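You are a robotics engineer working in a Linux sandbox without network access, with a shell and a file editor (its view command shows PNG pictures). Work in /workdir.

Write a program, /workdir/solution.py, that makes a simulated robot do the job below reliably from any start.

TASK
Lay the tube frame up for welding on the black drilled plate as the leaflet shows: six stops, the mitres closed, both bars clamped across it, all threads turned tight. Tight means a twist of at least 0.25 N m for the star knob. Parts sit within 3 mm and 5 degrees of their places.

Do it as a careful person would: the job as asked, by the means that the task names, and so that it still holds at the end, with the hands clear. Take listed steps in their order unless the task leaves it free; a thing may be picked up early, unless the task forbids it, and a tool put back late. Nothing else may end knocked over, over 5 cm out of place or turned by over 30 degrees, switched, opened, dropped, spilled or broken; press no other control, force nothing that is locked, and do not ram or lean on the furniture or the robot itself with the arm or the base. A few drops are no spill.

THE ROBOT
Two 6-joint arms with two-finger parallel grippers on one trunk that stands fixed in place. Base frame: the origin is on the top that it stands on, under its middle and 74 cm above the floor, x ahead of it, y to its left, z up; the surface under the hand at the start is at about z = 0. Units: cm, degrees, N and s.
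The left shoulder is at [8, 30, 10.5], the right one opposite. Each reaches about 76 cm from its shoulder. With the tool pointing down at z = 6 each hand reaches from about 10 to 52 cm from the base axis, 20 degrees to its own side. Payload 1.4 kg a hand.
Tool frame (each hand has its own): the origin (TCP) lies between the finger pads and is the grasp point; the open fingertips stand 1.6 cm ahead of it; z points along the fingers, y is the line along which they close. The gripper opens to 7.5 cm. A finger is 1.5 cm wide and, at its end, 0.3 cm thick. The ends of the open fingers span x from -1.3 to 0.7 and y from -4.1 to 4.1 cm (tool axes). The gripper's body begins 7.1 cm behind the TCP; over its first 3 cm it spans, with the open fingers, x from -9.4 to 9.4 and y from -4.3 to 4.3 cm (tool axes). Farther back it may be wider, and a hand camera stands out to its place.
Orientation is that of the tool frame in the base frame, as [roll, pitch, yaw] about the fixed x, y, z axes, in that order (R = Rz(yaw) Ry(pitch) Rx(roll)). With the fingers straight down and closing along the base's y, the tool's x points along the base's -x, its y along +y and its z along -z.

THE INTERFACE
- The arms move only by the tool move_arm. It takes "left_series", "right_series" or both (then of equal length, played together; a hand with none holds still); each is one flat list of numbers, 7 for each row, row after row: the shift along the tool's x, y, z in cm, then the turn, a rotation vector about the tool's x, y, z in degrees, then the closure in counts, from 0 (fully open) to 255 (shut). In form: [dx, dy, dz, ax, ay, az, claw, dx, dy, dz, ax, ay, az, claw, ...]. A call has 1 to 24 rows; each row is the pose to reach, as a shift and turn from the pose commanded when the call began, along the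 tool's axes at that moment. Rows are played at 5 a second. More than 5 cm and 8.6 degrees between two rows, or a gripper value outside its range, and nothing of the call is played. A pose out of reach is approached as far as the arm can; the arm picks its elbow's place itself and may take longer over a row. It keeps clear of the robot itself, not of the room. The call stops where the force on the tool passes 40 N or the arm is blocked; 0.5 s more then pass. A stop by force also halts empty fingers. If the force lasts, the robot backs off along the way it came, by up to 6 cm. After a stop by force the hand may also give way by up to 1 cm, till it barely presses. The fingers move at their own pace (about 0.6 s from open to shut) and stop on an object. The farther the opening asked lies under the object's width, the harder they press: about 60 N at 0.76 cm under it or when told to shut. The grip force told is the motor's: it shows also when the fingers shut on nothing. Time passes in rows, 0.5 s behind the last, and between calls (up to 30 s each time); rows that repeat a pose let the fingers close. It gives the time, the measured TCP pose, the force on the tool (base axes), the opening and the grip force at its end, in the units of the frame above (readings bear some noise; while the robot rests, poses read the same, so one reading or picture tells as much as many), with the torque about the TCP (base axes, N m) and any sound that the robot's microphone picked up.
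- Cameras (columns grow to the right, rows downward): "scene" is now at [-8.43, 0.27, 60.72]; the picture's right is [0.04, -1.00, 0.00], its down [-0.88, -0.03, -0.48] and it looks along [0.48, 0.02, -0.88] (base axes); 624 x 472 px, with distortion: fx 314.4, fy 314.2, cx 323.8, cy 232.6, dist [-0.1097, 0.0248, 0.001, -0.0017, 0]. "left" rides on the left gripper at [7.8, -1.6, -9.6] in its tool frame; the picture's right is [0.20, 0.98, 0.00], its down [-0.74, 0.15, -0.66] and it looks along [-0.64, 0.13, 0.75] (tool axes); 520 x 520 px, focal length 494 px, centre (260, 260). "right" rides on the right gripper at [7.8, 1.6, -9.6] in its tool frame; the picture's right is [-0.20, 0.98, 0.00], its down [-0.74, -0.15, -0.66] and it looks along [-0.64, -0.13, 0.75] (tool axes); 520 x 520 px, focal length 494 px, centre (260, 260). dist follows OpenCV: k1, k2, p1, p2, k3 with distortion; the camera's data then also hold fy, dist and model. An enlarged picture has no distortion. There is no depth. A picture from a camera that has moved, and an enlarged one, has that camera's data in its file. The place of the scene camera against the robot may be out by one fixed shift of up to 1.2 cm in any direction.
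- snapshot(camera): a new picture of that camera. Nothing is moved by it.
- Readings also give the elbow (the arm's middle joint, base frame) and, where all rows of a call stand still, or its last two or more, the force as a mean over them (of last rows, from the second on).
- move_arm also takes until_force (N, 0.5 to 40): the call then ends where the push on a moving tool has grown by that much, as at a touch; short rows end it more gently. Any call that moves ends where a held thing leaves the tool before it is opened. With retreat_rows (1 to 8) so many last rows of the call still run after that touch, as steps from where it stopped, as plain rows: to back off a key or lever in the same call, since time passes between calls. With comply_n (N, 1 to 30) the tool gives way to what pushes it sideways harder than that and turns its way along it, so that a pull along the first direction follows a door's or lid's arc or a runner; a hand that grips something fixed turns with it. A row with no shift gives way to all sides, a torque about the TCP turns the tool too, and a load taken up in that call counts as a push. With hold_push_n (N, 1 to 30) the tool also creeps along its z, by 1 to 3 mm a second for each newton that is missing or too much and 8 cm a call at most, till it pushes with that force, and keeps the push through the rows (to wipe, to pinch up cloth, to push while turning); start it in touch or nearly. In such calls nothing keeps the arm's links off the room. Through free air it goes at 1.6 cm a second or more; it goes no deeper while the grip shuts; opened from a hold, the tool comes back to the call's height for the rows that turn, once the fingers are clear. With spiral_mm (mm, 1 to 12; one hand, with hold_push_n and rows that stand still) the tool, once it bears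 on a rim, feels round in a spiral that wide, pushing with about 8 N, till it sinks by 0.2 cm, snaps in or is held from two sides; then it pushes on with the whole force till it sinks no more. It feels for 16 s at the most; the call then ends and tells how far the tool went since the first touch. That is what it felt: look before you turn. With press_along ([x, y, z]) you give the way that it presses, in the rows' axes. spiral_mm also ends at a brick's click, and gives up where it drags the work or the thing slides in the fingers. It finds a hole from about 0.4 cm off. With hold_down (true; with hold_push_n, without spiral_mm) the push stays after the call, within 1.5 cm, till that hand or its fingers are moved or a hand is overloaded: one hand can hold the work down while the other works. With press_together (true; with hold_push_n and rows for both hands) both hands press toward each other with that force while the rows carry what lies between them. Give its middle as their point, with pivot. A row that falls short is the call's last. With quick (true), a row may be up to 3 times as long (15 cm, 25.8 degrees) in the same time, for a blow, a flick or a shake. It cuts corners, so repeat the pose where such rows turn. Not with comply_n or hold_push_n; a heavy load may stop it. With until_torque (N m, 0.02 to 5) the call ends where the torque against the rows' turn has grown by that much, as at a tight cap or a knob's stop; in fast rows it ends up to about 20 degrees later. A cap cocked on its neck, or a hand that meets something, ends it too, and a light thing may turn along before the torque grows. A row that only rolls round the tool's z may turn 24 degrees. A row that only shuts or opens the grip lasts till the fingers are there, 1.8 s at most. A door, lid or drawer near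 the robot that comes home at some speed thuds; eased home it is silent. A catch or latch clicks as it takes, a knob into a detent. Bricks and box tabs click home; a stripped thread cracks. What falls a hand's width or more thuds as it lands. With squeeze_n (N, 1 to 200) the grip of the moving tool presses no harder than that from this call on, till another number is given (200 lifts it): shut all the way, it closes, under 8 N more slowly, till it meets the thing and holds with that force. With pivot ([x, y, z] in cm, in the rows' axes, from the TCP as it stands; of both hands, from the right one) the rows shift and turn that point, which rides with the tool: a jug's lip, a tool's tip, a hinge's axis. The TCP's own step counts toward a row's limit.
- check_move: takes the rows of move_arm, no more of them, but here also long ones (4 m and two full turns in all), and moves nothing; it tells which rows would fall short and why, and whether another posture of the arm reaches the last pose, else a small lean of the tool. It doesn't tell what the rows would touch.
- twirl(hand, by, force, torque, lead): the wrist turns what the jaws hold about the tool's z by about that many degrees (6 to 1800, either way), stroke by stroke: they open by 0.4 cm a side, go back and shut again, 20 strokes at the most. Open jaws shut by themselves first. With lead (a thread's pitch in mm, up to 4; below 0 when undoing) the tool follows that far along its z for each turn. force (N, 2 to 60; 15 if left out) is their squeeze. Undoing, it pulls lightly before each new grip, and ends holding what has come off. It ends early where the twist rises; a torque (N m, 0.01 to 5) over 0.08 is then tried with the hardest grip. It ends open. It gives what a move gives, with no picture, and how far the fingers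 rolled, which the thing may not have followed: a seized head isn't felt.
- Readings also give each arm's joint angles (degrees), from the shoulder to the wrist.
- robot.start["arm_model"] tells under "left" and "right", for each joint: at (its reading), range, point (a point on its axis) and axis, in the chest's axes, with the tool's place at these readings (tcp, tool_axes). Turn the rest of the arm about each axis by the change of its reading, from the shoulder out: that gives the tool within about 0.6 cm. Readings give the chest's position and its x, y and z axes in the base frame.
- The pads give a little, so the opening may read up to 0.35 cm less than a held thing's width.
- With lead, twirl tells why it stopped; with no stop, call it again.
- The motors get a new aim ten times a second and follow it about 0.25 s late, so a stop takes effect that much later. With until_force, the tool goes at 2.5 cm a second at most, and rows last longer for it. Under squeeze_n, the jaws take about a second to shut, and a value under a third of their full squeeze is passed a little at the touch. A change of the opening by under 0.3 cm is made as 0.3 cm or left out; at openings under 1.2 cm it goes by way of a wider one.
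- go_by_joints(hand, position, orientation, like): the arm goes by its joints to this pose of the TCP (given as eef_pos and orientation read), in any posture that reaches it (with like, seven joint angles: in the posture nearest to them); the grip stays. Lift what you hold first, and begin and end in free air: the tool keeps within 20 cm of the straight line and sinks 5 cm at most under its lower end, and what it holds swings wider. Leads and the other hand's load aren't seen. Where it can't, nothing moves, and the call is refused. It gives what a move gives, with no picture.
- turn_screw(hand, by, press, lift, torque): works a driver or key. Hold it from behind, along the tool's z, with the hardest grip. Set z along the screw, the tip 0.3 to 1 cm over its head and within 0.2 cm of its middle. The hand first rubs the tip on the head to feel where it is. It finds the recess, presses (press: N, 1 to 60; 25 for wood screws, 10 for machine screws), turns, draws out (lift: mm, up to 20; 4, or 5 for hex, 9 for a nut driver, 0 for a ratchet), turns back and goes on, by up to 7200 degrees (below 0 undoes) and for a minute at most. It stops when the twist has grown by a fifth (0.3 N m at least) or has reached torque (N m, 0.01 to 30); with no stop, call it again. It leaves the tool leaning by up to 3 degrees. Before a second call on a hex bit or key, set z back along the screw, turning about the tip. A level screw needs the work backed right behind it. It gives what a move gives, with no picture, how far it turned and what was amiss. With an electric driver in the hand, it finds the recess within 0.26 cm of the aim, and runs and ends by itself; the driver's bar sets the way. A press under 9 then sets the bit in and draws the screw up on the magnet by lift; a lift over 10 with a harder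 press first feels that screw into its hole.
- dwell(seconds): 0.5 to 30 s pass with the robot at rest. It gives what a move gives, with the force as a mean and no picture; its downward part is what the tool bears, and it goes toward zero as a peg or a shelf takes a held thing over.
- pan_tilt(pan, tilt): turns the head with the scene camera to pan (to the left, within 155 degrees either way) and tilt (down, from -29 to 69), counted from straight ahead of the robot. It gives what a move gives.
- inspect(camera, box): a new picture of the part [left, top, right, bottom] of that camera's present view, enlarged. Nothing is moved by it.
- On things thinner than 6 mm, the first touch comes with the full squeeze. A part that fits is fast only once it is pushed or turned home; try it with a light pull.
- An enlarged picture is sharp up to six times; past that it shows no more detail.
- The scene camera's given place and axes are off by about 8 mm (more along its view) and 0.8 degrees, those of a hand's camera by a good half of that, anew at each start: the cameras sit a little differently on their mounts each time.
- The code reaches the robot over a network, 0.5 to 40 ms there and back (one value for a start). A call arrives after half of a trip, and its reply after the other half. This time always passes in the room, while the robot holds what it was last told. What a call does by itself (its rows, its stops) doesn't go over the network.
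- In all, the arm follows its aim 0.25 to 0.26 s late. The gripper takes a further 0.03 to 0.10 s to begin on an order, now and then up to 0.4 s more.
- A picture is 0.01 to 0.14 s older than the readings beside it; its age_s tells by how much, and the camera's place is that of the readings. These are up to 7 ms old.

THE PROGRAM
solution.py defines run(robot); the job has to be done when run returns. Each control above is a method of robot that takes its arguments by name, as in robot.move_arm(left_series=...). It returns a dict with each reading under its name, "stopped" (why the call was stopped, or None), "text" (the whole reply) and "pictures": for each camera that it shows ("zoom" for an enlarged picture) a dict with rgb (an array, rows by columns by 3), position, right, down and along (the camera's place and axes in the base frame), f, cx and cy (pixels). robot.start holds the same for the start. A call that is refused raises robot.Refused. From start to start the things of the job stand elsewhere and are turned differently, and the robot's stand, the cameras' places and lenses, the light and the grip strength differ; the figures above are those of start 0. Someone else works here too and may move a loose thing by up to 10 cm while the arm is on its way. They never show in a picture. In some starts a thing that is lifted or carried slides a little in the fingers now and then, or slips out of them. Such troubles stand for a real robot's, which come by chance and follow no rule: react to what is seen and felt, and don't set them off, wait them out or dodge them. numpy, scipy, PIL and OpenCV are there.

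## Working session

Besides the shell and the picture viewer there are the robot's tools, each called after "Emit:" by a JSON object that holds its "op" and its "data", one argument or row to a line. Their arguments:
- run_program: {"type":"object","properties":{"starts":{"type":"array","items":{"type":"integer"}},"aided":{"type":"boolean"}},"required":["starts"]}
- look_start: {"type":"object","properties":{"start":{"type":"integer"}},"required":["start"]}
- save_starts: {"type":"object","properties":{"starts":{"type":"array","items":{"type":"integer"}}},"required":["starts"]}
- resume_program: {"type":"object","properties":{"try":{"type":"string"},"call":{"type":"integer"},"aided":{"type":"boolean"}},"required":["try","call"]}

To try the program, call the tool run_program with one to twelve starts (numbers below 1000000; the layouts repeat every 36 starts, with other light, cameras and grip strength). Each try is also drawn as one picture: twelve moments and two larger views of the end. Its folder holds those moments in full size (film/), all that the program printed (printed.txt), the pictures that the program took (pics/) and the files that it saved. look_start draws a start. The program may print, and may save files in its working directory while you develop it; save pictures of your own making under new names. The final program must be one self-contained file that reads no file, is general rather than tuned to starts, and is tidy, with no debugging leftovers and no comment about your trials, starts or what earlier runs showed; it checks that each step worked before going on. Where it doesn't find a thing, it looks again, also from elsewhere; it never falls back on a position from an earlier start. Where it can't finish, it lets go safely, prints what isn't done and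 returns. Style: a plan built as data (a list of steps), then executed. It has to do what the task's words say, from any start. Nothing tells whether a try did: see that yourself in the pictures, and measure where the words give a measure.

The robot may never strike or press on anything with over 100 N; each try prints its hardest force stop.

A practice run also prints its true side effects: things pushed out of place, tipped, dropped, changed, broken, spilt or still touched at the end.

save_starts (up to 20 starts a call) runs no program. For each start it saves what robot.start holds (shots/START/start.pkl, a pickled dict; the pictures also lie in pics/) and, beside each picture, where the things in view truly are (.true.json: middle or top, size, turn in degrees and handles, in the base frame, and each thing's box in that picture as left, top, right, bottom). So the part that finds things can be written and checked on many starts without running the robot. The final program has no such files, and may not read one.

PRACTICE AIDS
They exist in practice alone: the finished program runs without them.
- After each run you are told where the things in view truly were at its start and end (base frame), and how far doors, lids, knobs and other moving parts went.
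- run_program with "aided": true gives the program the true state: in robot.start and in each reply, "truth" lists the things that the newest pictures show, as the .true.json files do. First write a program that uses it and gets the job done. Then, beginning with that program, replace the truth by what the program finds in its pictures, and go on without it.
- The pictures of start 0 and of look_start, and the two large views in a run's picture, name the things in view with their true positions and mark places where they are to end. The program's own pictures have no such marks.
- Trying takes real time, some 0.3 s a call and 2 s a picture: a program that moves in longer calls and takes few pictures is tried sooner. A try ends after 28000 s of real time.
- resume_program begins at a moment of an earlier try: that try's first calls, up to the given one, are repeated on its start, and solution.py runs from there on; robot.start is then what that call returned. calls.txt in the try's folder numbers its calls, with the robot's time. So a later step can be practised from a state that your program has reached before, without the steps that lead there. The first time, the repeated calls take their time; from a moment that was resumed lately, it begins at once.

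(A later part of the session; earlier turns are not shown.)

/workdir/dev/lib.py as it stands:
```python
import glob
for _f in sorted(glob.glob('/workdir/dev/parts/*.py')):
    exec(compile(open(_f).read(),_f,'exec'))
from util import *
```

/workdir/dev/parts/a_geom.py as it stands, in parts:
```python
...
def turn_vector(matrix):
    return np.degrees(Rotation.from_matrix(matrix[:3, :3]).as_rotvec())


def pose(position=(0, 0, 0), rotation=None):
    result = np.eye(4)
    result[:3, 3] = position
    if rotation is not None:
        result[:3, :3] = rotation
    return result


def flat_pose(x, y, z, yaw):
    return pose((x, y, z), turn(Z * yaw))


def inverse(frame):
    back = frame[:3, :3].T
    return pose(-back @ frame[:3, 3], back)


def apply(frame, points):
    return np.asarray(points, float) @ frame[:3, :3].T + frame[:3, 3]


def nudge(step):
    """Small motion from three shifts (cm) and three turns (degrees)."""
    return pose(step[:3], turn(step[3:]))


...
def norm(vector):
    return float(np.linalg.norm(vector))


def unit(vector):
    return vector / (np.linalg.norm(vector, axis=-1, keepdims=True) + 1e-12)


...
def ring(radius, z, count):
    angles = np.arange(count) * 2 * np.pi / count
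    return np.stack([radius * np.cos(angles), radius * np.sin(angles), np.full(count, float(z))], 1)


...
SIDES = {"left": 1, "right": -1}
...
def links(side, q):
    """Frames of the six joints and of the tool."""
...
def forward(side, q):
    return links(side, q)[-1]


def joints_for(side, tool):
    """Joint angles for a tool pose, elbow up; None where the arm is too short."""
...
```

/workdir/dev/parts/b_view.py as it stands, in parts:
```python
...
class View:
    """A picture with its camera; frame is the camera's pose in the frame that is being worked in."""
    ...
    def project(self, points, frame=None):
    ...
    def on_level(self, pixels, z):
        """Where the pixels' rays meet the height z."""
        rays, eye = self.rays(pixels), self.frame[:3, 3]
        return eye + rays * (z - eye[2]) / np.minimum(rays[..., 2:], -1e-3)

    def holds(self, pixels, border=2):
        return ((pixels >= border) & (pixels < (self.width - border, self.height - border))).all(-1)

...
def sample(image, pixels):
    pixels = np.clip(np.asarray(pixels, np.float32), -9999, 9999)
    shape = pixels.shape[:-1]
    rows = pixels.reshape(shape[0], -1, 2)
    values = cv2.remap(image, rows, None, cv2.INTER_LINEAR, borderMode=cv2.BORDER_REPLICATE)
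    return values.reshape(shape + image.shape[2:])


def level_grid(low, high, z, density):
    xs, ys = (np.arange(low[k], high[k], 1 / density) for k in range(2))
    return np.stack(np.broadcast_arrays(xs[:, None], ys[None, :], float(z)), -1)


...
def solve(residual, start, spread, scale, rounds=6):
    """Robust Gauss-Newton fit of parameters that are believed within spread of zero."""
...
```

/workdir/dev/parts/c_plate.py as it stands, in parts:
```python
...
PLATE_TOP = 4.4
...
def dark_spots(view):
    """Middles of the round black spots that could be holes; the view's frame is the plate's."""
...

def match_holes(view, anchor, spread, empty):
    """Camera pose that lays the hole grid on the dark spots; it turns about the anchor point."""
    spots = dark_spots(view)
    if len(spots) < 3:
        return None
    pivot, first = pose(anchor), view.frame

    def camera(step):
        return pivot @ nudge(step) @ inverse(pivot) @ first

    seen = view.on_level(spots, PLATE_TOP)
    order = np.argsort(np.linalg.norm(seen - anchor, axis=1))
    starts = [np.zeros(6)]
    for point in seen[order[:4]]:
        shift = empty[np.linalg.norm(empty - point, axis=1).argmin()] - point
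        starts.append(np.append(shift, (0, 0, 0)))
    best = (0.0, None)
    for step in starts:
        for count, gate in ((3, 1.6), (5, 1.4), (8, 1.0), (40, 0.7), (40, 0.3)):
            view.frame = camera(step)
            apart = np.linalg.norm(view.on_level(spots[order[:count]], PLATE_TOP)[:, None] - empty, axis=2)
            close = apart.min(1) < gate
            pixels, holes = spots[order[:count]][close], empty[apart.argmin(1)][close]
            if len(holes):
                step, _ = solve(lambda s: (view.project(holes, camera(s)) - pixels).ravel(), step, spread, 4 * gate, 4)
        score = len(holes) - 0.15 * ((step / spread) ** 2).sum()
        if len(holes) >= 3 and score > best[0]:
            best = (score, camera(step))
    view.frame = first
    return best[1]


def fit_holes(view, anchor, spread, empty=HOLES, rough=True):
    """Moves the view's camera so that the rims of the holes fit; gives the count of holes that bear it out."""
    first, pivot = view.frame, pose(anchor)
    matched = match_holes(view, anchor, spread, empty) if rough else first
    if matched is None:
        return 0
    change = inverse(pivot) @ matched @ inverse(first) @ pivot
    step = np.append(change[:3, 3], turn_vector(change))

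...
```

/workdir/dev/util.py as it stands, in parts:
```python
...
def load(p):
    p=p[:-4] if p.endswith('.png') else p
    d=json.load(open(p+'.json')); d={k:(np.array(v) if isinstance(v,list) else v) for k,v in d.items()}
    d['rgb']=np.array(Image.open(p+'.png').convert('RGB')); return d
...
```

View /tmp/m.png

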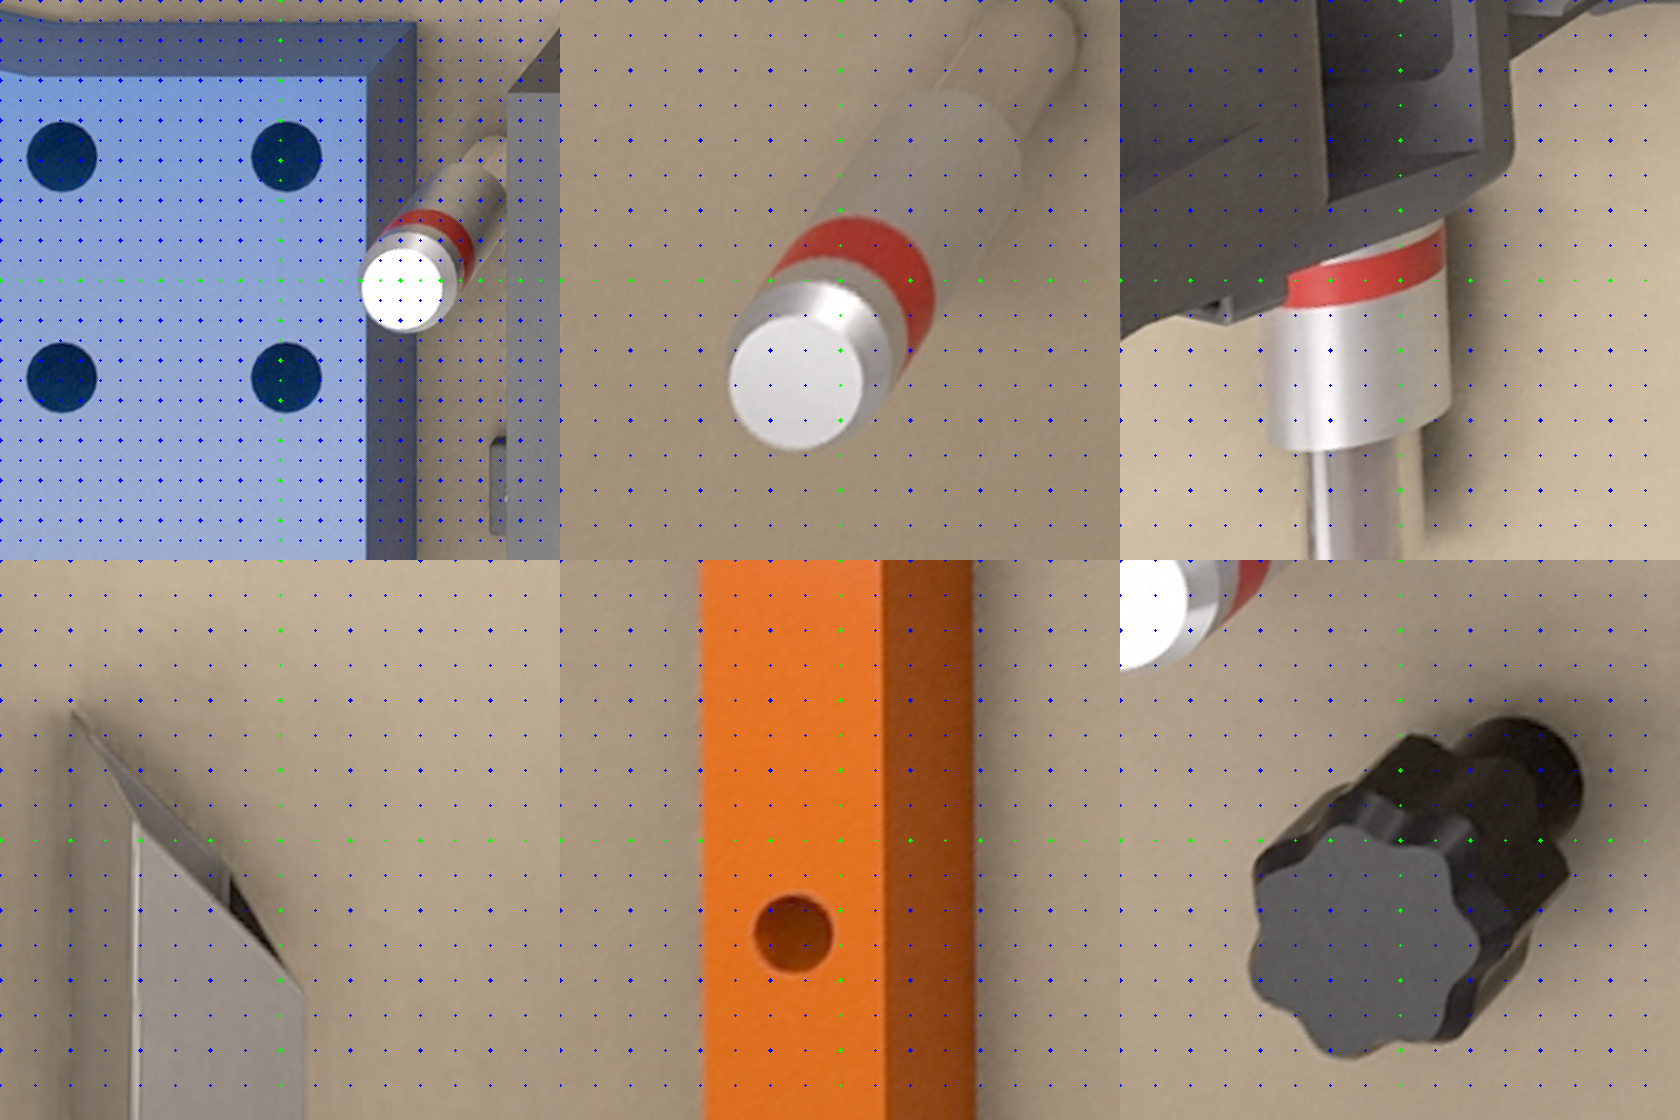

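```bash
cd /workdir/dev; python3 - <<'E'
s=open('parts/c_plate.py').read()
a=s.index('def match_holes'); b=s.index('def fit_holes')
s=s[:a]+'''def match_holes(view, anchor, spread, empty):
    """Camera pose that lays the hole grid on the dark spots; it turns about the anchor point."""
    spots = dark_spots(view)
    if len(spots) < 3:
        return None
    pivot, first = pose(anchor), view.frame
    ground = np.median(sample(cv2.dilate(view.grey, np.ones((41, 41), np.uint8)), spots))

    def camera(step):
        return pivot @ nudge(step) @ inverse(pivot) @ first

    seen = view.on_level(spots, PLATE_TOP)
    order = np.argsort(np.linalg.norm(seen - anchor, axis=1))
    starts = [np.zeros(3)]
    for point in seen[order[:3]]:
        starts += [hole - point for hole in empty if norm(hole - point) < 1.5 + 3 * spread[0]]
    best = (0.0, None)
    for shift in starts:
        step = np.append(shift, (0, 0, 0))
        for count, gate in ((3, 1.6), (5, 1.4), (8, 1.0), (40, 0.7), (40, 0.3)):
            view.frame = camera(step)
            apart = np.linalg.norm(view.on_level(spots[order[:count]], PLATE_TOP)[:, None] - empty, axis=2)
            close = apart.min(1) < gate
            pixels, holes = spots[order[:count]][close], empty[apart.argmin(1)][close]
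            if len(holes):
                step, _ = solve(lambda s: (view.project(holes, camera(s)) - pixels).ravel(), step, spread, 4 * gate, 4)
        expected = view.project(empty, camera(step))
        bright = view.holds(expected) & (sample(view.grey, expected) > 1.15 * ground)
        score = len(holes) - 0.5 * bright.sum() - 0.1 * ((step / spread) ** 2).sum()
        if len(holes) >= 3 and score > best[0]:
            best = (score, camera(step))
    view.frame = first
    return best[1]


'''+s[b:]
open('parts/c_plate.py','w').write(s)
E
cat > cal3.py <<'E'
from lib import *
import time,sys
def read(r,side): return pose(r[side+'_eef_pos'],Rotation.from_euler('xyz',r[side+'_orientation'],degrees=True).as_matrix())
ALL={}
for run in sys.argv[1:]:
    D=pickle.load(open(f'../runs/{run}/calib.pkl','rb')); P=D['P']; out=[]; Pt=None
    if 'scene' in D:
        v=View(D['scene'][0][0]); v.frame=inverse(P)@v.told
        fit_holes(v,np.array([0,0,4.]),np.array([2,2,2,2,2,2.])); F=v.frame; A=[];B=[]
        for p,t in D['scene'][2:]:
            if t['name']=='stop pin' and t['tilt']==0:
                w=View(p); w.frame=F; c=apply(inverse(P),t['centre']); c[2]=5.4
                g=level_grid(c[:2]-4,c[:2]+4,5.4,30); im=sample(w.grey,w.project(g))
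                gx,gy=cv2.Sobel(im,-1,0,1),cv2.Sobel(im,-1,1,0); acc=0
                for d in ring(0.95*30,0,48): acc=acc+np.minimum(np.roll(-(gx*d[0]+gy*d[1])/28.5,-np.round(d[:2]).astype(int),(0,1)),40)
                acc=cv2.GaussianBlur(acc,(0,0),1); i=np.unravel_index(acc.argmax(),acc.shape); A.append(g[i][:2]);B.append(t['centre'][:2])
        A=np.array(A);B=np.array(B)
        s=least_squares(lambda x:(apply(flat_pose(x[0],x[1],0,x[2]),np.c_[A,0*A[:,0]])[:,:2]-B).ravel(),[30,0,0],loss='cauchy',f_scale=.1)
        print(run,'true plate',s.x,s.fun.round(2),'rough',P[:2,3]); Pt=flat_pose(s.x[0],s.x[1],0,s.x[2])
        print('scene cam err',(Pt@F)[:3,3]-v.told[:3,3],turn_vector((Pt@F)[:3,:3]@v.told[:3,:3].T))
    for e in D['log']:
        v=View(e['pic']); v.frame=inverse(P)@v.told; T=read(e['r'],e['side']); a=apply(inverse(P),T[:3,3]); a[2]-=3
        t=time.time(); n=fit_holes(v,a,np.array([1.5,1.5,1,4,4,4.]))
        if n>5:
            mount=inverse(T)@v.told; Tt=(P if Pt is None else Pt)@v.frame@inverse(mount)
            print(e['side'][0],n,'%.1fs'%(time.time()-t),(Tt[:3,3]-T[:3,3]).round(1),end=' | ')
            out.append(dict(side=e['side'],T=T,cam=v.frame,told=v.told,cmd=e['cmd'],r=e['r']))
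        else: print('fail',end=' ')
    print(); ALL[run]=(P,Pt,out)
pickle.dump(ALL,open('/tmp/cal_all.pkl','wb'))
E
python3 cal3.py 004_start2 004_start8 005_start3 005_start10 005_start15 | cut -c1-1500
```

```text
r 15 0.1s [ 1.1 -1.2 -0.2] | r 18 0.1s [ 1.5 -2.5 -0.4] | r 14 0.1s [ 1.1 -1.9 -0.3] | r 20 0.1s [ 1.3 -2.4 -0.4] | r 13 0.1s [ 1.1 -1.4 -0.1] | r 14 0.1s [ 1.3 -2.4 -0.6] | r 17 0.1s [ 1.  -1.8 -0.4] | r 22 0.1s [ 1.6 -2.5  0.1] | r 18 0.0s [ 1.4 -2.4 -0.1] | r 15 0.0s [ 1.9 -2.7  0. ] | r 20 0.1s [ 1.3 -2.4 -0.2] | r 23 0.1s [ 2.1 -2.2 -0.5] | r 18 0.1s [ 2.5 -2.6 -0.5] | r 20 0.1s [ 1.3 -2.3 -0.1] | r 15 0.1s [ 2.  -2.9 -0.2] | r 22 0.1s [ 1.4 -2.4 -0.6] | r 15 0.0s [ 1.9 -2.7 -0.2] | r 15 0.1s [ 1.1 -0.8 -0.6] | r 15 0.1s [ 1.4 -0.9 -0.3] | r 17 0.1s [ 1.7 -2.7 -0.2] | r 18 0.1s [ 1.4 -2.3 -0. ] | r 14 0.1s [ 0.9 -1.4 -0.4] | l 13 0.1s [ 1.   0.1 -0.4] | l 13 0.1s [ 1.  -0.1 -0.3] | l 14 0.1s [ 1.  -0.1 -0.3] | l 13 0.1s [ 1.   0.  -0.3] | l 15 0.1s [ 1.2  0.2 -0.3] | l 16 0.1s [ 1.2  0.2 -0.4] | l 15 0.1s [ 1.5  0.4 -0.2] | l 16 0.1s [ 1.1  0.1 -0.4] | l 18 0.1s [ 1.2  0.2 -0.3] | l 20 0.1s [ 1.5  0.4 -0.2] | l 18 0.1s [ 1.  -0.3 -0.5] | l 17 0.1s [ 1.4  0.3 -0.1] | l 21 0.1s [ 1.6  0.2 -0.1] | l 19 0.1s [ 1.1 -0.2 -0.4] | l 22 0.1s [1.6 0.3 0. ] | l 11 0.1s [ 1.4 -0.4 -0.3] | l 15 0.1s [ 1.7  0.4 -0.3] | l 12 0.1s [ 1.2 -0.5 -0.4] | l 11 0.1s [ 1.3 -0.4 -0.4] | l 14 0.1s [ 1.   0.1 -0.2] | l 17 0.1s [ 1.4  0.4 -0.3] | l 12 0.1s [ 1.2 -0.3 -0.4] | 
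r 14 0.1s [-0.6  0.3 -0.3] | r 16 0.1s [-1.4  1.  -0. ] | r 14 0.1s [-0.7  0.  -0.4] | r 12 0.1s [-0.8  0.7 -0.2] | r 18 0.1s [-1.2  0.9 -0. ] | r 12 0.1s [-0.5  0.3 -0.4] | r 13 0.1s [-0.9  0.9 -0.1] | r 19 0.1s [-0.7  0.7 -0.1] | r 16 0.1s [-1.1  1.  -0.4] | r 17 0.1s [-1.1  1.  -0.2] | r 10 0.1s [-1.2  1.1 -0.4] | r 20 0.1s [-1.1  0.9 -0.2] | r 15 0.1s [-1.7  0.6 -0. ] | r 9 0.0s [-1.9  1.1 -0.2] | r 12 0.1s [-1.9  0.8 -0.1] | r 13 0.1s [-1.6  1.  -0.2] | r 16 0.1s [-0.9  0.9 -0.3] | r 8 0.1s [-1.4  1.1 -0.4] | r 15 0.1s [-1.3 -4.3  0.1] | r 11 0.1s [-1.6  1.2 -0.3] | r 13 0.1s [-0.7  0.  -0.2] | r 12 0.1s [-0.5 -0.1 -0.4] | l 14 0.1s [-1.5 -0.8 -0. ] | l 14 0.1s [-1.7 -0.9 -0.2] | l 16 0.1s [-1.4 -0.7 -0.1] | l 18 0.1s [-1.4 -0.7 -0.1] | l 19 0.1s [-1.4 -0.8 -0.1] | l 13 0.1s [-1.4 -0.8 -0.1] | l 11 0.1s [-1.6 -0.8 -0.2] | l 14 0.1s [-1.5 -0.9 -0.1] | l 14 0.1s [-1.5 -1.  -0.1] | l 14 0.1s [-1.6 -0.9 -0. ] | l 15 0.1s [-1.5 -0.8 -0.2] | l 15 0.1s [-1.5 -0.7 -0.1] | l 19 0.1s [-1.4 -0.8 -0.1] | l 16 0.1s [-1.6 -0.8 -0.2] | l 13 0.1s [-1.4 -0.9  0. ] | l 18 0.1s [-1.4 -0.7 -0.1] | l 17 0.1s [-1.4 -0.8 -0.1] | l 17 0.1s [-1.6 -0.9 -0.1] | l 16 0.0s [-1.5 -0.8 -0.1] | l 18 0.1s [-1.4 -0.8 -0. ] | l 18 0.1s [-1.6 -0.9 -0.1] | l 19 0.1s [-1.4 -0.8 -0.1] | 
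005_start3 true plate [34.58  -9.048 -0.001] [ 0.01 -0.05 -0.02  0.02  0.01 -0.01  0.01  0.02 -0.02  0.02] rough [36.    -9.667]
scene cam err [-1.067 -0.218  0.079] [0.325 0.298 0.511]
r 15 0.1s [-0.6 -0.7  0.6] | r 13 0.1s [-0.4 -0.5  0.8] | r 10 0.1s [-0.4 -0.9  0.6] | r 12 0.1s [-0.6 -0.1  0.6] | r 10 0.1s [-0.1 -0.   0.8] | r 19 0.1s [-0.5 -0.8  0.6] | r 11 0.1s [-0.6 -0.3  0.8] | r 15 0.1s [-0.2 -0.7  0.7] | r 13 0.1s [-0.4  0.1  0.7] | r 26 0.1s [-0.2 -0.9  0.7] | r 21 0.1s [-0.1 -1.   0.7] | r 14 0.1s [-0.1 -0.9  0.7] | r 13 0.1s [-0.2 -0.3  0.9] | r 16 0.0s [-0.1 -0.7  0.8] | r 13 0.1s [-0.2 -0.   0.9] | r 10 0.1s [-0.7 -0.4  0.6] | r 14 0.1s [ 0.3 -0.9  0.6] | r 16 0.1s [-0.4 -0.4  0.9] | r 12 0.1s [-0.  -0.9  0.8] | r 15 0.0s [-0.7 -0.5  0.7] | r 12 0.0s [-0.4 -0.5  0.8] | r 24 0.1s [-0.6 -0.3  0.6] | r 13 0.1s [-0.5 -0.7  0.7] | r 11 0.1s [-0.6 -0.   0.6] | r 19 0.1s [-0.4 -0.4  0.7] | r 16 0.1s [ 0.1 -0.5  0.9] | l 8 0.1s [ 0.3 -1.4  0.5] | l 24 0.1s [-1.4 -1.5 -0.1] | l 15 0.1s [-0.7  0.1  0.4] | l 14 0.0s [-0.1 -1.3  0.5] | l 18 0.1s [-0.7 -1.5  0.2] | l 25 0.1s [-1.4 -1.2  0.2] | l 16 0.1s [-0.6 -1.8  0.2] | l 16 0.1s [-0.6  0.1  0.3] | l 19 0.1s [-0.8 -1.8  0.1] | l 24 0.1s [-1.  -0.   0.3] | l 14 0.0s [-1.1 -1.1  0.2] | l 22 0.1s [-1.1 -0.1  0.2] | l 15 0.1s [-1.3  4.7  0.2] | l 25 0.0s [-1.2 -1.8 -0.2] | l 18 0.1s [-1.   0.   0.1] | l 19 0.1s [-0.6  0.2  0.4] | l 17 0.1s [-1.4 -0.3  0.2] | l 11 0.1s [-0.5  0.2  0.2] | l 12 0.0s [-1.  -1.   0.4] | l 22 0.1s [-1.3 -0.8  0.1] | l 19 0.1s [-0.4 -1.5  0.3] | l 15 0.1s [-0.4 -1.4  0.4] | l 20 0.1s [-0.6  0.3  0.5] | l 15 0.1s [-1.5 -0.7 -0.1] | l 24 0.1s [-1.2 -0.9  0.3] | l 12 0.1s [-0.1 -1.6  
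005_start10 true plate [34.576 10.967 -0.04 ] [-0.01 -0.02 -0.02  0.01  0.01 -0.    0.06 -0.04  0.    0.01 -0.04  0.03] rough [35.    12.333]
scene cam err [-0.333 -0.364 -0.007] [-0.856  0.031 -0.047]
r 23 0.1s [ 0.3  0.2 -0.4] | r 16 0.1s [ 0.2  0.3 -0.5] | r 14 0.1s [ 0.6 -0.2 -0.4] | r 24 0.1s [ 0.1  0.3 -0.4] | r 15 0.1s [ 0.5  0.  -0.2] | r 22 0.1s [ 0.3  0.3 -0.4] | r 14 0.1s [ 0.6  0.  -0.3] | r 19 0.1s [ 0.4  0.2 -0.3] | r 12 0.1s [ 0.5 -0.5 -0.5] | r 17 0.1s [ 0.1  0.3 -0.6] | r 15 0.1s [ 0.3  0.2 -0.4] | r 18 0.1s [ 0.4  0.2 -0.5] | r 14 0.1s [ 0.3 -0.4 -0.4] | r 20 0.1s [-0.3  0.3 -0.5] | r 13 0.1s [ 0.5 -0.  -0.4] | r 15 0.1s [-0.  -4.6 -0.6] | r 17 0.1s [-0.4  0.3 -0.4] | r 12 0.1s [ 0.4 -0.7 -0.4] | r 11 0.1s [-0.4  0.1 -0.7] | r 14 0.1s [ 0.5 -0.3 -0.4] | r 9 0.1s [ 0.2 -0.5 -0.4] | r 22 0.1s [ 0.4  0.1 -0.4] | r 21 0.1s [ 0.2  0.4 -0.4] | r 14 0.1s [ 0.2 -0.5 -0.4] | r 20 0.1s [ 0.3  0.2 -0.5] | r 9 0.1s [ 0.4 -0.4 -0.3] | l 13 0.1s [-0.5  0.6  0. ] | l 10 0.1s [-0.9 -0.2  0.2] | l 12 0.1s [-0.9 -0.6 -0.1] | l 14 0.1s [-0.6  0.9 -0.2] | l 11 0.1s [ 0.2  1.3 -0.3] | l 12 0.1s [ 0.7  0.8 -0.2] | l 8 0.1s [-0.7  0.6 -0. ] | l 14 0.1s [-1.  -0.5 -0.1] | l 22 0.1s [ 0.7  0.5 -0.1] | l 9 0.1s [-0.8  0.4  0.1] | l 18 0.1s [ 0.9  0.3 -0.1] | l 12 0.1s [-0.4  1.1 -0. ] | l 13 0.1s [-0.8  0.5  0.1] | l 21 0.1s [-0.8  0.8 -0.6] | l 14 0.1s [-1.   0.5 -0.2] | l 12 0.1s [ 1.   0.6 -0.1] | l 11 0.1s [-0.8  0.9 -0.2] | l 21 0.1s [ 0.5  0.9 -0.1] | l 12 0.1s [-0.3  1.   0.1] | l 21 0.1s [-0.8  0.4  0.1] | l 10 0.1s [-0.9  0.3  0. ] | l 13 0.1s [-0.8 -0.8  0.1] | l 14 0.1s [ 0.7  0.9 -0.2] | l 16 0.1s [-0.7  0.7  0.2] | l 13 0.1s [-0.8  0.7 -0.1] | l 26 0.1s [-0.8  0.8 -0.8
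005_start15 true plate [34.558 21.006  0.024] [ 0.03  0.   -0.03  0.01  0.03 -0.07 -0.03  0.03  0.03  0.   -0.03  0.01] rough [34. 21.]
scene cam err [ 0.713 -0.565 -0.925] [ 0.8   -0.094 -0.189]
r 24 0.1s [-0.3 -0.2 -0.6] | r 19 0.1s [-0.2 -0.1 -0.5] | r 11 0.1s [ 0.1  0.2 -0.6] | r 25 0.1s [-0.2 -0.2 -0.5] | r 14 0.1s [ 0.1  0.3 -0.7] | r 19 0.1s [ 0.  -0.5 -0.5] | r 10 0.1s [-0.1  0.3 -0.6] | r 11 0.1s [-0.2  0.2 -0.6] | r 11 0.1s [ 0.3  0.3 -0.6] | r 17 0.1s [-0.   0.1 -0.7] | r 21 0.1s [ 0.1 -0.5 -0.5] | r 12 0.1s [-0.   0.3 -0.6] | r 11 0.1s [-0.1  0.3 -0.6] | r 19 0.1s [ 0.2 -0.7 -0.6] | r 14 0.1s [ 0.1  0.3 -0.7] | r 15 0.1s [-0.3  0.1 -0.5] | r 23 0.1s [ 0.  -0.6 -0.5] | r 17 0.1s [-0.1 -0.5 -0.5] | r 23 0.1s [-0.1 -0.4 -0.6] | r 14 0.1s [ 0.2  0.2 -0.7] | r 24 0.1s [-0.3 -0.3 -0.5] | r 15 0.1s [ 0.3  0.3 -0.7] | r 14 0.1s [ 0.3 -0.7 -0.7] | r 18 0.1s [-0.2  0.2 -0.6] | r 14 0.1s [ 0.   0.3 -0.5] | r 10 0.1s [ 0.4  0.2 -0.6] | l 18 0.1s [ 0.6 -0.4 -1.1] | l 11 0.1s [ 0.7  0.1 -1. ] | l 18 0.1s [ 0.5  1.1 -1.2] | l 12 0.1s [ 0.9 -0.1 -1. ] | l 11 0.1s [ 0.3  0.2 -1.1] | l 9 0.1s [-0.2 -0.1 -1.2] | l 12 0.1s [ 0.8 -0.3 -1. ] | l 15 0.1s [ 0.6  1.  -1.3] | l 16 0.1s [ 0.   0.6 -1.4] | l 16 0.1s [ 0.6 -0.4 -1. ] | l 17 0.1s [ 0.6 -0.3 -1.1] | l 20 0.1s [ 0.4  1.1 -1.2] | l 19 0.1s [ 0.5 -0.5 -1.1] | l 20 0.1s [ 1.   0.2 -1.1] | l 17 0.1s [ 0.7 -0.4 -1. ] | l 16 0.1s [ 0.3 -0.9 -0.9] | l 9 0.1s [ 0.1  0.4 -1. ] | l 11 0.1s [ 0.3  0.9 -1. ] | l 12 0.1s [ 0.8  0.  -1. ] | l 10 0.1s [ 0.6  0.4 -1. ] | l 11 0.1s [ 0.8 -0.1 -1. ] | l 8 0.1s [ 0.6 -0.3 -1. ] | l 14 0.1s [ 0.7 -0.2 -1. ] | l 13 0.1s [ 0.8 -0.2 -1. ] | l 13 0.1s [ 0.4 -0.2 -1.2] | l 15 0.1s [ 1.1  0.1 -1.
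```

```bash
cd /workdir/dev; python3 - <<'E'
s=open('parts/c_plate.py').read()
s=s.replace("""    ground = np.median(sample(cv2.dilate(view.grey, np.ones((41, 41), np.uint8)), spots))
""","")
s=s.replace("""    order = np.argsort(np.linalg.norm(seen - anchor, axis=1))
""","""    ground = np.median(sample(view.colour, view.project((seen[:, None] + ring(1.5, 0, 6)).reshape(-1, 3))), 0)
    order = np.argsort(np.linalg.norm(seen - anchor, axis=1))
""")
s=s.replace("""        bright = view.holds(expected) & (sample(view.grey, expected) > 1.15 * ground)
""","""        bright = view.holds(expected) & (sample(view.colour, expected)[:, 0] > 1.4 * ground[0])
""").replace("0.5 * bright.sum()","bright.sum()")
open('parts/c_plate.py','w').write(s)
E
python3 cal3.py 004_start2 004_start8 005_start3 005_start10 005_start15 | tr '|' '\n' | grep -E '[34]\.[0-9] |fail' | grep -v true
cat > cal4.py <<'E'
from lib import *
ALL=pickle.load(open('/tmp/cal_all.pkl','rb'))
def tau(side,q):
    L=links(side,q); masses=[(1.47,apply(L[1],(0,0,13))),(0.98,apply(L[2],(12,0,5))),(0.47,apply(L[3],(0,0,-5))),(0.4,L[4][:3,3]),(0.8,apply(L[5],(0.5,0,-5)))]
    ax=[Z,L[1][:3,1],L[2][:3,1],L[3][:3,1],L[4][:3,0],L[5][:3,2]]
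    return np.array([sum(np.cross(p-L[j][:3,3],-Z*mm*9.81)@ax[j] for mm,p in masses[max(j-1,0):])/100 for j in range(6)])
def mount(side):
    s=SIDES[side]; along=unit(np.array([-.6435,.133*s,.754])); right=unit(np.array([.2025*s,.979,0])); right=unit(right-along*(right@along))
    return pose((7.8,-1.6*s,-9.6),np.array([right,np.cross(along,right),along]).T)
MM={}
for run,(P,Pt,out) in ALL.items():
    if Pt is None: Pt=flat_pose(34.58,1,0,0)
    for side in SIDES:
        es=[e for e in out if e['side']==side]
        for e in es:
            e['q']=joints_for(side,e['T']); e['tau']=tau(side,e['q']); e['lag']=e['q']-joints_for(side,e['cmd']); e['dp']=(Pt@e['cam']@inverse(mount(side)))[:3,3]-e['T'][:3,3]
        es=[e for e in es if np.abs(e['dp']).max()<3]
        if run=='005_start3': print(np.mean([inverse(e['T'])@e['told'] for e in es],0))
        def res(o):
            r=[]
            for e in es:
                q=e['q']+o[:6]+o[12:18]*e['tau']+o[18:24]*np.tanh(e['lag']/0.1)
                Ta=forward(side,q); Tb=Pt@e['cam']@inverse(mount(side)@nudge(o[6:12]))
                r+=[*(Ta[:3,3]-Tb[:3,3]-o[24:27])/0.03,*turn_vector(Ta[:3,:3]@Tb[:3,:3].T)/0.07]
            return np.r_[r,o/np.r_[[3]*6,[.4]*3,[.5]*3,[1]*6,[1]*6,[1,1,1]]]
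        s=least_squares(res,np.zeros(27)); r=s.fun[:-27].reshape(-1,6)*np.r_[[.03]*3,[.07]*3]; o=s.x.round(2)
        print(run,side,len(es),'rms',r.std(0).round(2),'\n   off',o[:6],'mount',o[6:12],'\n   flex',o[12:18],'lash',o[18:24],'base',o[24:])
        MM[run,side]=mount(side)@nudge(s.x[6:12])
pickle.dump(MM,open('/tmp/mounts.pkl','wb'))
E
python3 cal4.py
```

```text
 r 15 0.1s [-1.3 -4.3  0.1] 
 l 18 0.1s [-1.4  4.2 -0.1] 
 l 15 0.1s [-1.3  4.7  0.2] 
 r 15 0.1s [-0.  -4.6 -0.6] 
004_start2 left 21 rms [0.02 0.02 0.04 0.09 0.06 0.05] 
   off [-0.56 -0.55 -1.06 -0.42  1.91  1.71] mount [-0.   -0.38 -0.21  0.02  0.27  0.17] 
   flex [-0.    0.08  0.12  0.76  1.87 -0.11] lash [0.14 0.03 0.01 0.02 0.04 0.01] base [0.39 0.06 0.33]
004_start2 right 22 rms [0.02 0.02 0.03 0.08 0.07 0.05] 
   off [ 0.16 -0.37 -1.    4.57 -0.47 -1.97] mount [-0.   -0.71 -0.78 -0.05  0.03  0.07] 
   flex [-0.    0.05  0.28  0.73  0.73 -0.1 ] lash [ 0.17  0.04 -0.02  0.04  0.07  0.02] base [-2.08  0.18  0.44]
004_start8 left 21 rms [0.02 0.02 0.03 0.06 0.05 0.07] 
   off [ 0.18 -1.09 -1.67 -0.91 -0.64  1.41] mount [ 0.03  0.11 -0.25 -0.07  0.13  0.05] 
   flex [0.   0.1  0.27 0.06 1.26 0.14] lash [0.1  0.03 0.02 0.04 0.05 0.01] base [ 0.48 -0.05  0.62]
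004_start8 right 21 rms [0.03 0.02 0.04 0.08 0.07 0.07] 
   off [ 0.52 -0.53 -0.88 -1.82 -1.94 -0.17] mount [ 0.2   0.43  0.53 -0.21 -0.05 -0.11] 
   flex [ 0.    0.07  0.12  0.42  0.44 -0.07] lash [ 0.16  0.    0.01 -0.02  0.02 -0.01] base [ 0.9 -0.3  0.3]
[[ 0.204 -0.739 -0.642  7.848]
 [ 0.979  0.154  0.134 -1.656]
 [-0.    -0.656  0.755 -9.581]
 [ 0.     0.     0.     1.   ]]
005_start3 left 25 rms [0.04 0.04 0.12 0.14 0.06 0.08] 
   off [-0.3   0.08  0.54 -2.8   2.    2.03] mount [-0.6  -0.14 -0.82 -0.57 -0.2  -0.06] 
   flex [ 0.    0.04 -0.08  0.31  0.17  0.43] lash [ 0.13  0.   -0.02 -0.05  0.02  0.03] base [1.39 0.16 0.12]
[[-0.202 -0.739 -0.643  7.901]
 [ 0.979 -0.153 -0.132  1.611]
 [-0.001 -0.656  0.755 -9.603]
 [ 0.     0.     0.     1.   ]]
005_start3 right 26 rms [0.04 0.03 0.07 0.15 0.07 0.07] 
   off [ 0.09 -0.2  -0.97  0.34 -0.4  -3.28] mount [-0.23  0.5  -1.07  0.31 -0.22  0.05] 
   flex [-0.    0.03  0.2   0.13 -0.09 -0.22] lash [ 0.1   0.02  0.    0.01  0.03 -0.01] base [-0.03  0.26  0.22]
005_start10 left 26 rms [0.03 0.04 0.06 0.13 0.07 0.08] 
   off [ 0.13 -0.32 -1.54  2.37 -1.08 -3.24] mount [ 0.56 -0.08 -0.62  0.48 -0.01 -0.18] 
   flex [ 0.    0.05  0.23  0.37  0.81 -1.01] lash [ 0.12  0.02 -0.    0.01  0.01  0.02] base [-0.86  0.03  0.53]
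005_start10 right 25 rms [0.03 0.03 0.04 0.06 0.05 0.07] 
   off [-0.72 -0.13  0.41 -0.45  1.57 -1.62] mount [-0.13  0.26  0.44 -0.06 -0.03  0.11] 
   flex [-0.    0.03 -0.06  0.36  0.97 -0.38] lash [ 0.14  0.03  0.02 -0.01  0.05  0.04] base [0.2  0.15 0.24]
005_start15 left 26 rms [0.05 0.03 0.05 0.28 0.09 0.07] 
   off [ 0.28 -0.71 -0.23  0.64  0.5  -1.5 ] mount [-0.16  0.25  0.88  0.24 -0.06  0.01] 
   flex [-0.    0.02  0.26  0.37 -1.18  0.35] lash [0.1  0.03 0.06 0.05 0.01 0.04] base [-0.73  0.42  0.35]
005_start15 right 26 rms [0.04 0.03 0.08 0.09 0.04 0.06] 
   off [ 0.32 -0.06  3.07 -0.2  -1.73 -0.77] mount [ 0.2  -0.12 -0.28  0.16  0.49  0.38] 
   flex [ 0.    0.01 -0.34  0.19  0.36 -0.64] lash [0.15 0.04 0.04 0.03 0.07 0.03] base [-0.2  -0.13  0.02]
```

```bash
cd /workdir/dev; cat > cal5.py <<'E'
exec(open('cal4.py').read().split("MM={}")[0])
sets=[]
for run,(P,Pt,out) in ALL.items():
    if Pt is None: Pt=flat_pose(34.58,1,0,0)
    for side in SIDES:
        es=[e for e in out if e['side']==side]
        for e in es:
            e['q']=joints_for(side,e['T']); e['tau']=tau(side,e['q']); e['lag']=e['q']-joints_for(side,e['cmd']); e['dp']=(Pt@e['cam']@inverse(mount(side)))[:3,3]-e['T'][:3,3]
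        sets.append((run,side,Pt,[e for e in es if np.abs(e['dp']).max()<3]))
def fit(feat,spread,show=False):
    tot=[]
    for run,side,Pt,es in sets:
        Fs=[feat(e) for e in es]; k=len(spread)
        def res(o):
            r=[]
            for e,F in zip(es,Fs):
                q=e['q']+o[:6]+(o[15:].reshape(k,6)*F).sum(0)
                Ta=forward(side,q); Tb=Pt@e['cam']@inverse(mount(side)@nudge(o[6:12]))
                r+=[*(Ta[:3,3]-Tb[:3,3]+o[12:15])/0.03,*turn_vector(Ta[:3,:3]@Tb[:3,:3].T)/0.07]
            return np.array(r)
        o,_=solve(res,np.zeros(15+6*k),np.r_[[3]*6,[.4]*3,[.5]*3,[2,2,1],np.repeat(spread,6)],5.0,4) if 0 else (least_squares(lambda o:np.r_[res(o),o/np.r_[[3]*6,[.4]*3,[.5]*3,[2,2,1],np.repeat(spread,6)]],np.zeros(15+6*k),method='lm',max_nfev=300).x,0)
        r=res(o).reshape(-1,6)*np.r_[[.03]*3,[.07]*3]; tot.append(r)
        if show: print(run,side,r.std(0).round(2),o[:15].round(2),'\n',o[15:].reshape(k,6).round(2))
    print('rms',np.vstack(tot).std(0))
if __name__=='__main__':
    lash=lambda e:np.tanh(e['lag']/.1)
    ref=np.array([0,20,80,80,0,0])
    fit(lambda e:np.array([lash(e)]),[.2])
    fit(lambda e:np.array([lash(e),e['tau']]),[.2,.5])
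    fit(lambda e:np.array([lash(e),np.radians(e['q']-ref)]),[.2,1])
    fit(lambda e:np.array([lash(e),e['tau'],np.tanh(e['tau']/.1)]),[.2,.5,.3],True)
E
time python3 cal5.py
```

```text
rms [0.033 0.034 0.066 0.151 0.089 0.071]
rms [0.033 0.03  0.063 0.137 0.07  0.07 ]
rms [0.034 0.029 0.064 0.134 0.066 0.069]
004_start2 left [0.02 0.02 0.04 0.08 0.05 0.05] [-0.57 -0.41 -1.02 -0.68  1.9   1.72 -0.   -0.4  -0.17 -0.05  0.26  0.17 -0.42 -0.03 -0.17] 
 [[ 0.15  0.03  0.01  0.03  0.03  0.01]
 [ 0.    0.07  0.14  0.15 -0.02 -0.03]
 [ 0.   -0.   -0.01  0.18  0.35 -0.09]]
004_start2 right [0.02 0.02 0.03 0.08 0.07 0.05] [ 0.16 -0.37 -1.1   4.54 -0.47 -1.98  0.   -0.71 -0.77 -0.07  0.03  0.07  2.08 -0.18 -0.43] 
 [[ 0.17  0.04 -0.02  0.04  0.06  0.02]
 [ 0.    0.05  0.31  0.57 -0.04 -0.02]
 [ 0.   -0.   -0.01  0.04  0.14 -0.08]]
004_start8 left [0.02 0.02 0.03 0.06 0.05 0.07] [ 0.18 -1.07 -1.56 -0.94 -0.64  1.4   0.04  0.08 -0.21 -0.1   0.13  0.05 -0.49  0.05 -0.57] 
 [[ 0.1   0.03  0.02  0.04  0.04  0.  ]
 [ 0.    0.1   0.26  0.08 -0.03  0.03]
 [ 0.   -0.01 -0.02  0.02  0.21  0.12]]
004_start8 right [0.03 0.02 0.04 0.08 0.06 0.07] [ 0.52 -0.51 -0.94 -1.99 -1.93 -0.16  0.21  0.43  0.54 -0.24 -0.05 -0.1  -0.9   0.3  -0.22] 
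 [[ 0.16  0.01  0.03 -0.02  0.02 -0.01]
 [ 0.    0.07  0.17 -0.01 -0.03 -0.01]
 [ 0.   -0.01 -0.01  0.12  0.11 -0.05]]
005_start3 left [0.04 0.04 0.12 0.14 0.06 0.08] [-0.3   0.08  0.5  -2.67  2.    2.03 -0.6  -0.14 -0.82 -0.57 -0.2  -0.06 -1.39 -0.16 -0.13] 
 [[ 0.13  0.   -0.02 -0.05  0.02  0.03]
 [ 0.    0.04 -0.08  0.33  0.1   0.04]
 [ 0.    0.    0.01 -0.14  0.01  0.16]]
005_start3 right [0.04 0.03 0.07 0.15 0.06 0.07] [ 0.08 -0.17 -0.94  0.25 -0.4  -3.27 -0.23  0.49 -1.06  0.31 -0.21  0.06  0.02 -0.26 -0.22] 
 [[ 0.1   0.02 -0.01  0.04  0.03 -0.01]
 [ 0.    0.03  0.19 -0.32 -0.09 -0.03]
 [ 0.   -0.   -0.01  0.28  0.01 -0.1 ]]
005_start10 left [0.03 0.04 0.06 0.13 0.07 0.08] [ 0.13 -0.31 -1.54  2.37 -1.08 -3.23  0.56 -0.09 -0.62  0.48 -0.01 -0.18  0.86 -0.03 -0.53] 
 [[ 0.12  0.02 -0.    0.01  0.01  0.02]
 [ 0.    0.05  0.23  0.29  0.12 -0.11]
 [ 0.   -0.   -0.02  0.03  0.09 -0.39]]
005_start10 right [0.03 0.03 0.04 0.06 0.05 0.07] [-0.73 -0.13  0.35 -0.42  1.57 -1.62 -0.13  0.26  0.44 -0.06 -0.03  0.11 -0.2  -0.14 -0.25] 
 [[ 0.14  0.03  0.02 -0.    0.05  0.04]
 [ 0.    0.03 -0.05  0.35  0.18 -0.04]
 [ 0.   -0.    0.   -0.01  0.1  -0.15]]
005_start15 left [0.04 0.03 0.05 0.28 0.08 0.07] [ 0.28 -0.72 -0.05  0.55  0.5  -1.5  -0.16  0.25  0.87  0.25 -0.06  0.01  0.73 -0.42 -0.32] 
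 [[ 0.1   0.02  0.06  0.05  0.01  0.04]
 [ 0.    0.02  0.25 -0.03 -0.25  0.04]
 [ 0.   -0.01 -0.    0.14 -0.13  0.13]]
005_start15 right [0.04 0.03 0.08 0.09 0.04 0.06] [ 0.32 -0.07  2.94 -0.18 -1.73 -0.77  0.2  -0.12 -0.28  0.16  0.49  0.38  0.2   0.13 -0.03] 
 [[ 0.15  0.04  0.04  0.03  0.07  0.02]
 [ 0.    0.01 -0.33  0.17  0.11 -0.05]
 [ 0.   -0.    0.03  0.01  0.03 -0.18]]
rms [0.032 0.03  0.062 0.136 0.065 0.069]
real	0m25.131s
user	0m25.283s
sys	0m0.028s
```

```bash
cd /workdir/dev; cat > cal6.py <<'E'
__name__='x'
exec(open('cal5.py').read())
for run,side,Pt,es in sets:
    def res(o):
        r=[]
        for e in es:
            q=e['q']+o[:6]+np.array([.14,.03,.02,.02,.03,.02])*np.tanh(e['lag']/.1)+np.array([0,.06,.18,.3,.5,0])*e['tau']
            Ta=nudge(np.r_[o[12:15],o[15:17],0])@forward(side,q); Tb=Pt@e['cam']@inverse(mount(side)@nudge(o[6:12]))
            r+=[*(Ta[:3,3]-Tb[:3,3])/0.03,*turn_vector(Ta[:3,:3]@Tb[:3,:3].T)/0.07]
        return np.array(r)
    for sp in (1e-3,1):
        o=least_squares(lambda o:np.r_[res(o),o/np.r_[[3]*6,[.4]*3,[.5]*3,[2,2,1],sp,sp]],np.zeros(17),method='lm').x
        r=res(o).reshape(-1,6)*np.r_[[.03]*3,[.07]*3]
        print(run,side,r.std(0).round(2),o.round(2))
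        if (run,side,sp)==('005_start15','left',1e-3):
            for e,x in sorted(zip(es,r),key=lambda a:a[0]['q'][0]): print(e['q'].round(0),x.round(2))
E
python3 cal6.py
```

```text
004_start2 left [0.02 0.02 0.04 0.11 0.06 0.05] [-0.55 -0.37 -1.4  -0.49  1.92  1.69 -0.01 -0.23 -0.37  0.12  0.29  0.17 -0.41 -0.05 -0.49  0.   -0.  ]
004_start2 left [0.02 0.02 0.02 0.04 0.05 0.04] [-0.48  0.18 -1.07 -0.62  1.51  1.67  0.   -0.25 -0.35  0.14  0.24  0.16 -0.13 -0.08 -0.43 -0.23 -0.85]
004_start2 right [0.03 0.03 0.03 0.1  0.11 0.05] [ 0.16 -0.8   0.26  4.16 -0.48 -1.97  0.   -0.44 -1.06  0.    0.03  0.07  2.13 -0.12 -0.68 -0.   -0.  ]
004_start2 right [0.03 0.03 0.02 0.09 0.11 0.05] [ 0.1  -0.61  0.25  4.2  -0.28 -1.92 -0.   -0.44 -1.06  0.    0.05  0.08  2.23 -0.14 -0.74 -0.   -0.31]
004_start8 left [0.03 0.03 0.04 0.07 0.05 0.08] [ 0.19 -0.52 -1.15 -1.23 -0.63  1.39  0.03  0.15 -0.29 -0.03  0.13  0.04 -0.58  0.14 -0.52  0.   -0.  ]
004_start8 left [0.03 0.03 0.02 0.04 0.04 0.07] [ 0.24 -0.45 -0.74 -1.46 -0.98  1.39  0.03  0.16 -0.3  -0.02  0.09  0.02 -0.37  0.17 -0.56  0.07 -0.46]
004_start8 right [0.03 0.02 0.05 0.09 0.06 0.08] [ 0.53 -0.32 -1.35 -1.76 -1.93 -0.18  0.2   0.42  0.54 -0.22 -0.05 -0.11 -0.93  0.27 -0.29 -0.   -0.  ]
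004_start8 right [0.03 0.02 0.02 0.05 0.06 0.06] [ 0.42 -0.11 -1.11 -1.88 -1.35 -0.13  0.2   0.44  0.54 -0.22 -0.02 -0.09 -0.67  0.18 -0.42 -0.15 -0.67]
005_start3 left [0.05 0.05 0.12 0.15 0.06 0.08] [-0.27 -0.02 -1.11 -2.6   1.98  1.99 -0.6  -0.2  -0.75 -0.59 -0.17 -0.06 -1.41 -0.15 -0.11  0.   -0.  ]
005_start3 left [0.03 0.02 0.02 0.04 0.06 0.05] [-0.33  0.24 -0.75 -2.72  0.91  2.4  -0.56 -0.2  -0.73 -0.59 -0.22 -0.01 -0.77  0.15 -0.4   0.35 -1.22]
005_start3 right [0.04 0.03 0.07 0.16 0.06 0.08] [ 0.1  -0.5  -0.54  0.12 -0.4  -3.27 -0.24  0.48 -1.05  0.29 -0.22  0.08  0.06 -0.24 -0.12 -0.   -0.  ]
005_start3 right [0.03 0.03 0.03 0.07 0.06 0.06] [ 0.13 -0.05 -0.91  0.5   0.07 -3.4  -0.26  0.5  -1.06  0.3  -0.2   0.07  0.34 -0.41 -0.49 -0.17 -0.7 ]
005_start10 left [0.03 0.04 0.06 0.13 0.08 0.08] [ 0.13 -0.48 -1.1   2.28 -1.08 -3.24  0.57 -0.06 -0.65  0.49 -0.01 -0.18  0.88 -0.04 -0.53  0.   -0.  ]
005_start10 left [0.02 0.04 0.03 0.07 0.08 0.07] [ 0.14 -0.24 -1.01  2.28 -1.41 -3.16  0.58 -0.07 -0.63  0.49 -0.02 -0.15  1.06  0.07 -0.67  0.16 -0.48]
005_start10 right [0.03 0.03 0.05 0.06 0.07 0.07] [-0.71 -0.46 -0.93 -0.38  1.56 -1.63 -0.12  0.29  0.4  -0.03 -0.02  0.11 -0.17 -0.12 -0.33 -0.   -0.  ]
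005_start10 right [0.03 0.03 0.02 0.05 0.05 0.06] [-0.7  -0.52 -0.93 -0.41  1.95 -1.73 -0.13  0.3   0.41 -0.03 -0.03  0.12 -0.   -0.3  -0.51 -0.34 -0.27]
005_start15 left [0.05 0.04 0.06 0.3  0.12 0.07] [ 0.24 -0.94  0.05  0.92  0.51 -1.53 -0.17  0.21  0.94  0.2  -0.05 -0.05  0.76 -0.41 -0.38  0.   -0.  ]
[-50. -17. 115.  68.  15.   3.] [ 0.02 -0.08  0.07 -0.64  0.23 -0.02]
[-49.   5.  91.  82.  14. -49.] [ 0.06 -0.02  0.11 -0.5   0.24 -0.04]
[-43.  10.  87.  85.   4. -91.] [ 0.02  0.    0.09 -0.36  0.24 -0.08]
[-35.   6.  85.  78.   6. -10.] [ 0.04 -0.04  0.03 -0.4   0.06 -0.12]
[-35. -13. 107.  76.  11.  96.] [ 0.07  0.01  0.11 -0.4  -0.04 -0.03]
[-29.  -7. 107.  66.   2.  82.] [ 0.01  0.    0.08 -0.33 -0.05 -0.01]
[-28.  12.  86.  70.  -3. -36.] [ 0.05  0.04 -0.   -0.24  0.06  0.07]
[-28.  -0.  94.  80.   3.  88.] [ 0.1   0.04  0.07 -0.43  0.09  0.04]
[-26.  -1.  97.  83.   5. -33.] [ 0.02 -0.04  0.01 -0.1   0.14 -0.11]
[-23. -12. 103.  73.  -3. -41.] [-0.03  0.02 -0.01 -0.12 -0.01  0.01]
[-22. -21. 115.  74.  11. -46.] [-0.04  0.04  0.    0.04 -0.    0.21]
[-21. -17. 105.  74.  -6.  17.] [-0.01  0.   -0.   -0.23 -0.01 -0.01]
[-16.   5.  92.  75.   2. -14.] [-0.   -0.06 -0.03  0.1   0.07 -0.09]
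[-15. -12. 102.  80.   8. -43.] [-0.04 -0.   -0.01  0.17 -0.01  0.03]
[-11.  10.  84.  80. -11.   6.] [ 0.03  0.03 -0.06 -0.02  0.   -0.02]
[-10.  -7. 102.  77. -14. -14.] [-0.01  0.03 -0.04 -0.01  0.03  0.02]
[-9.  3. 95. 77.  6. 68.] [ 0.03  0.04 -0.04  0.13 -0.01 -0.01]
[ -7.  -5. 102.  82.   9.  -2.] [-0.02 -0.05 -0.01  0.3   0.2  -0.07]
[ -6. -12. 105.  84. -19. -62.] [ 0.01  0.04 -0.01  0.15  0.01 -0.1 ]
[ -5. -14. 107.  73.  -7.  93.] [-0.02  0.03 -0.03  0.09 -0.04  0.05]
[ -4.  11.  89.  86.  -4. -17.] [-0.05  0.03  0.    0.23  0.41 -0.01]
[-3.  0. 92. 78. -9. -4.] [ 0.01  0.04 -0.06  0.19  0.08  0.01]
[-1.  5. 93. 73. -2. 31.] [-0.02 -0.03 -0.06  0.29  0.12 -0.08]
[  2.  -4.  98.  71.  -4. -18.] [-0.08 -0.07 -0.06  0.35  0.16 -0.03]
[11. 10. 91. 85. -3. 61.] [-0.09  0.   -0.07  0.38  0.32 -0.13]
[ 15.  -3. 101.  85. -11.  39.] [-0.07 -0.03 -0.07  0.47  0.28 -0.08]
005_start15 left [0.02 0.03 0.02 0.07 0.09 0.06] [ 0.14  0.05 -0.13  1.17  0.1  -1.29 -0.13  0.12  1.02  0.12 -0.07  0.03  1.07 -0.23 -0.59  0.11 -1.16]
005_start15 right [0.04 0.03 0.09 0.09 0.05 0.07] [ 0.26 -0.5  -0.46  0.41 -1.71 -0.69  0.2  -0.1  -0.3   0.16  0.48  0.38  0.2   0.22 -0.32 -0.   -0.  ]
005_start15 right [0.03 0.02 0.02 0.04 0.05 0.04] [ 0.37 -0.43 -0.26  0.31 -0.89 -1.03  0.19 -0.1  -0.29  0.16  0.48  0.37  0.71 -0.05 -0.55 -0.35 -0.85]
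```

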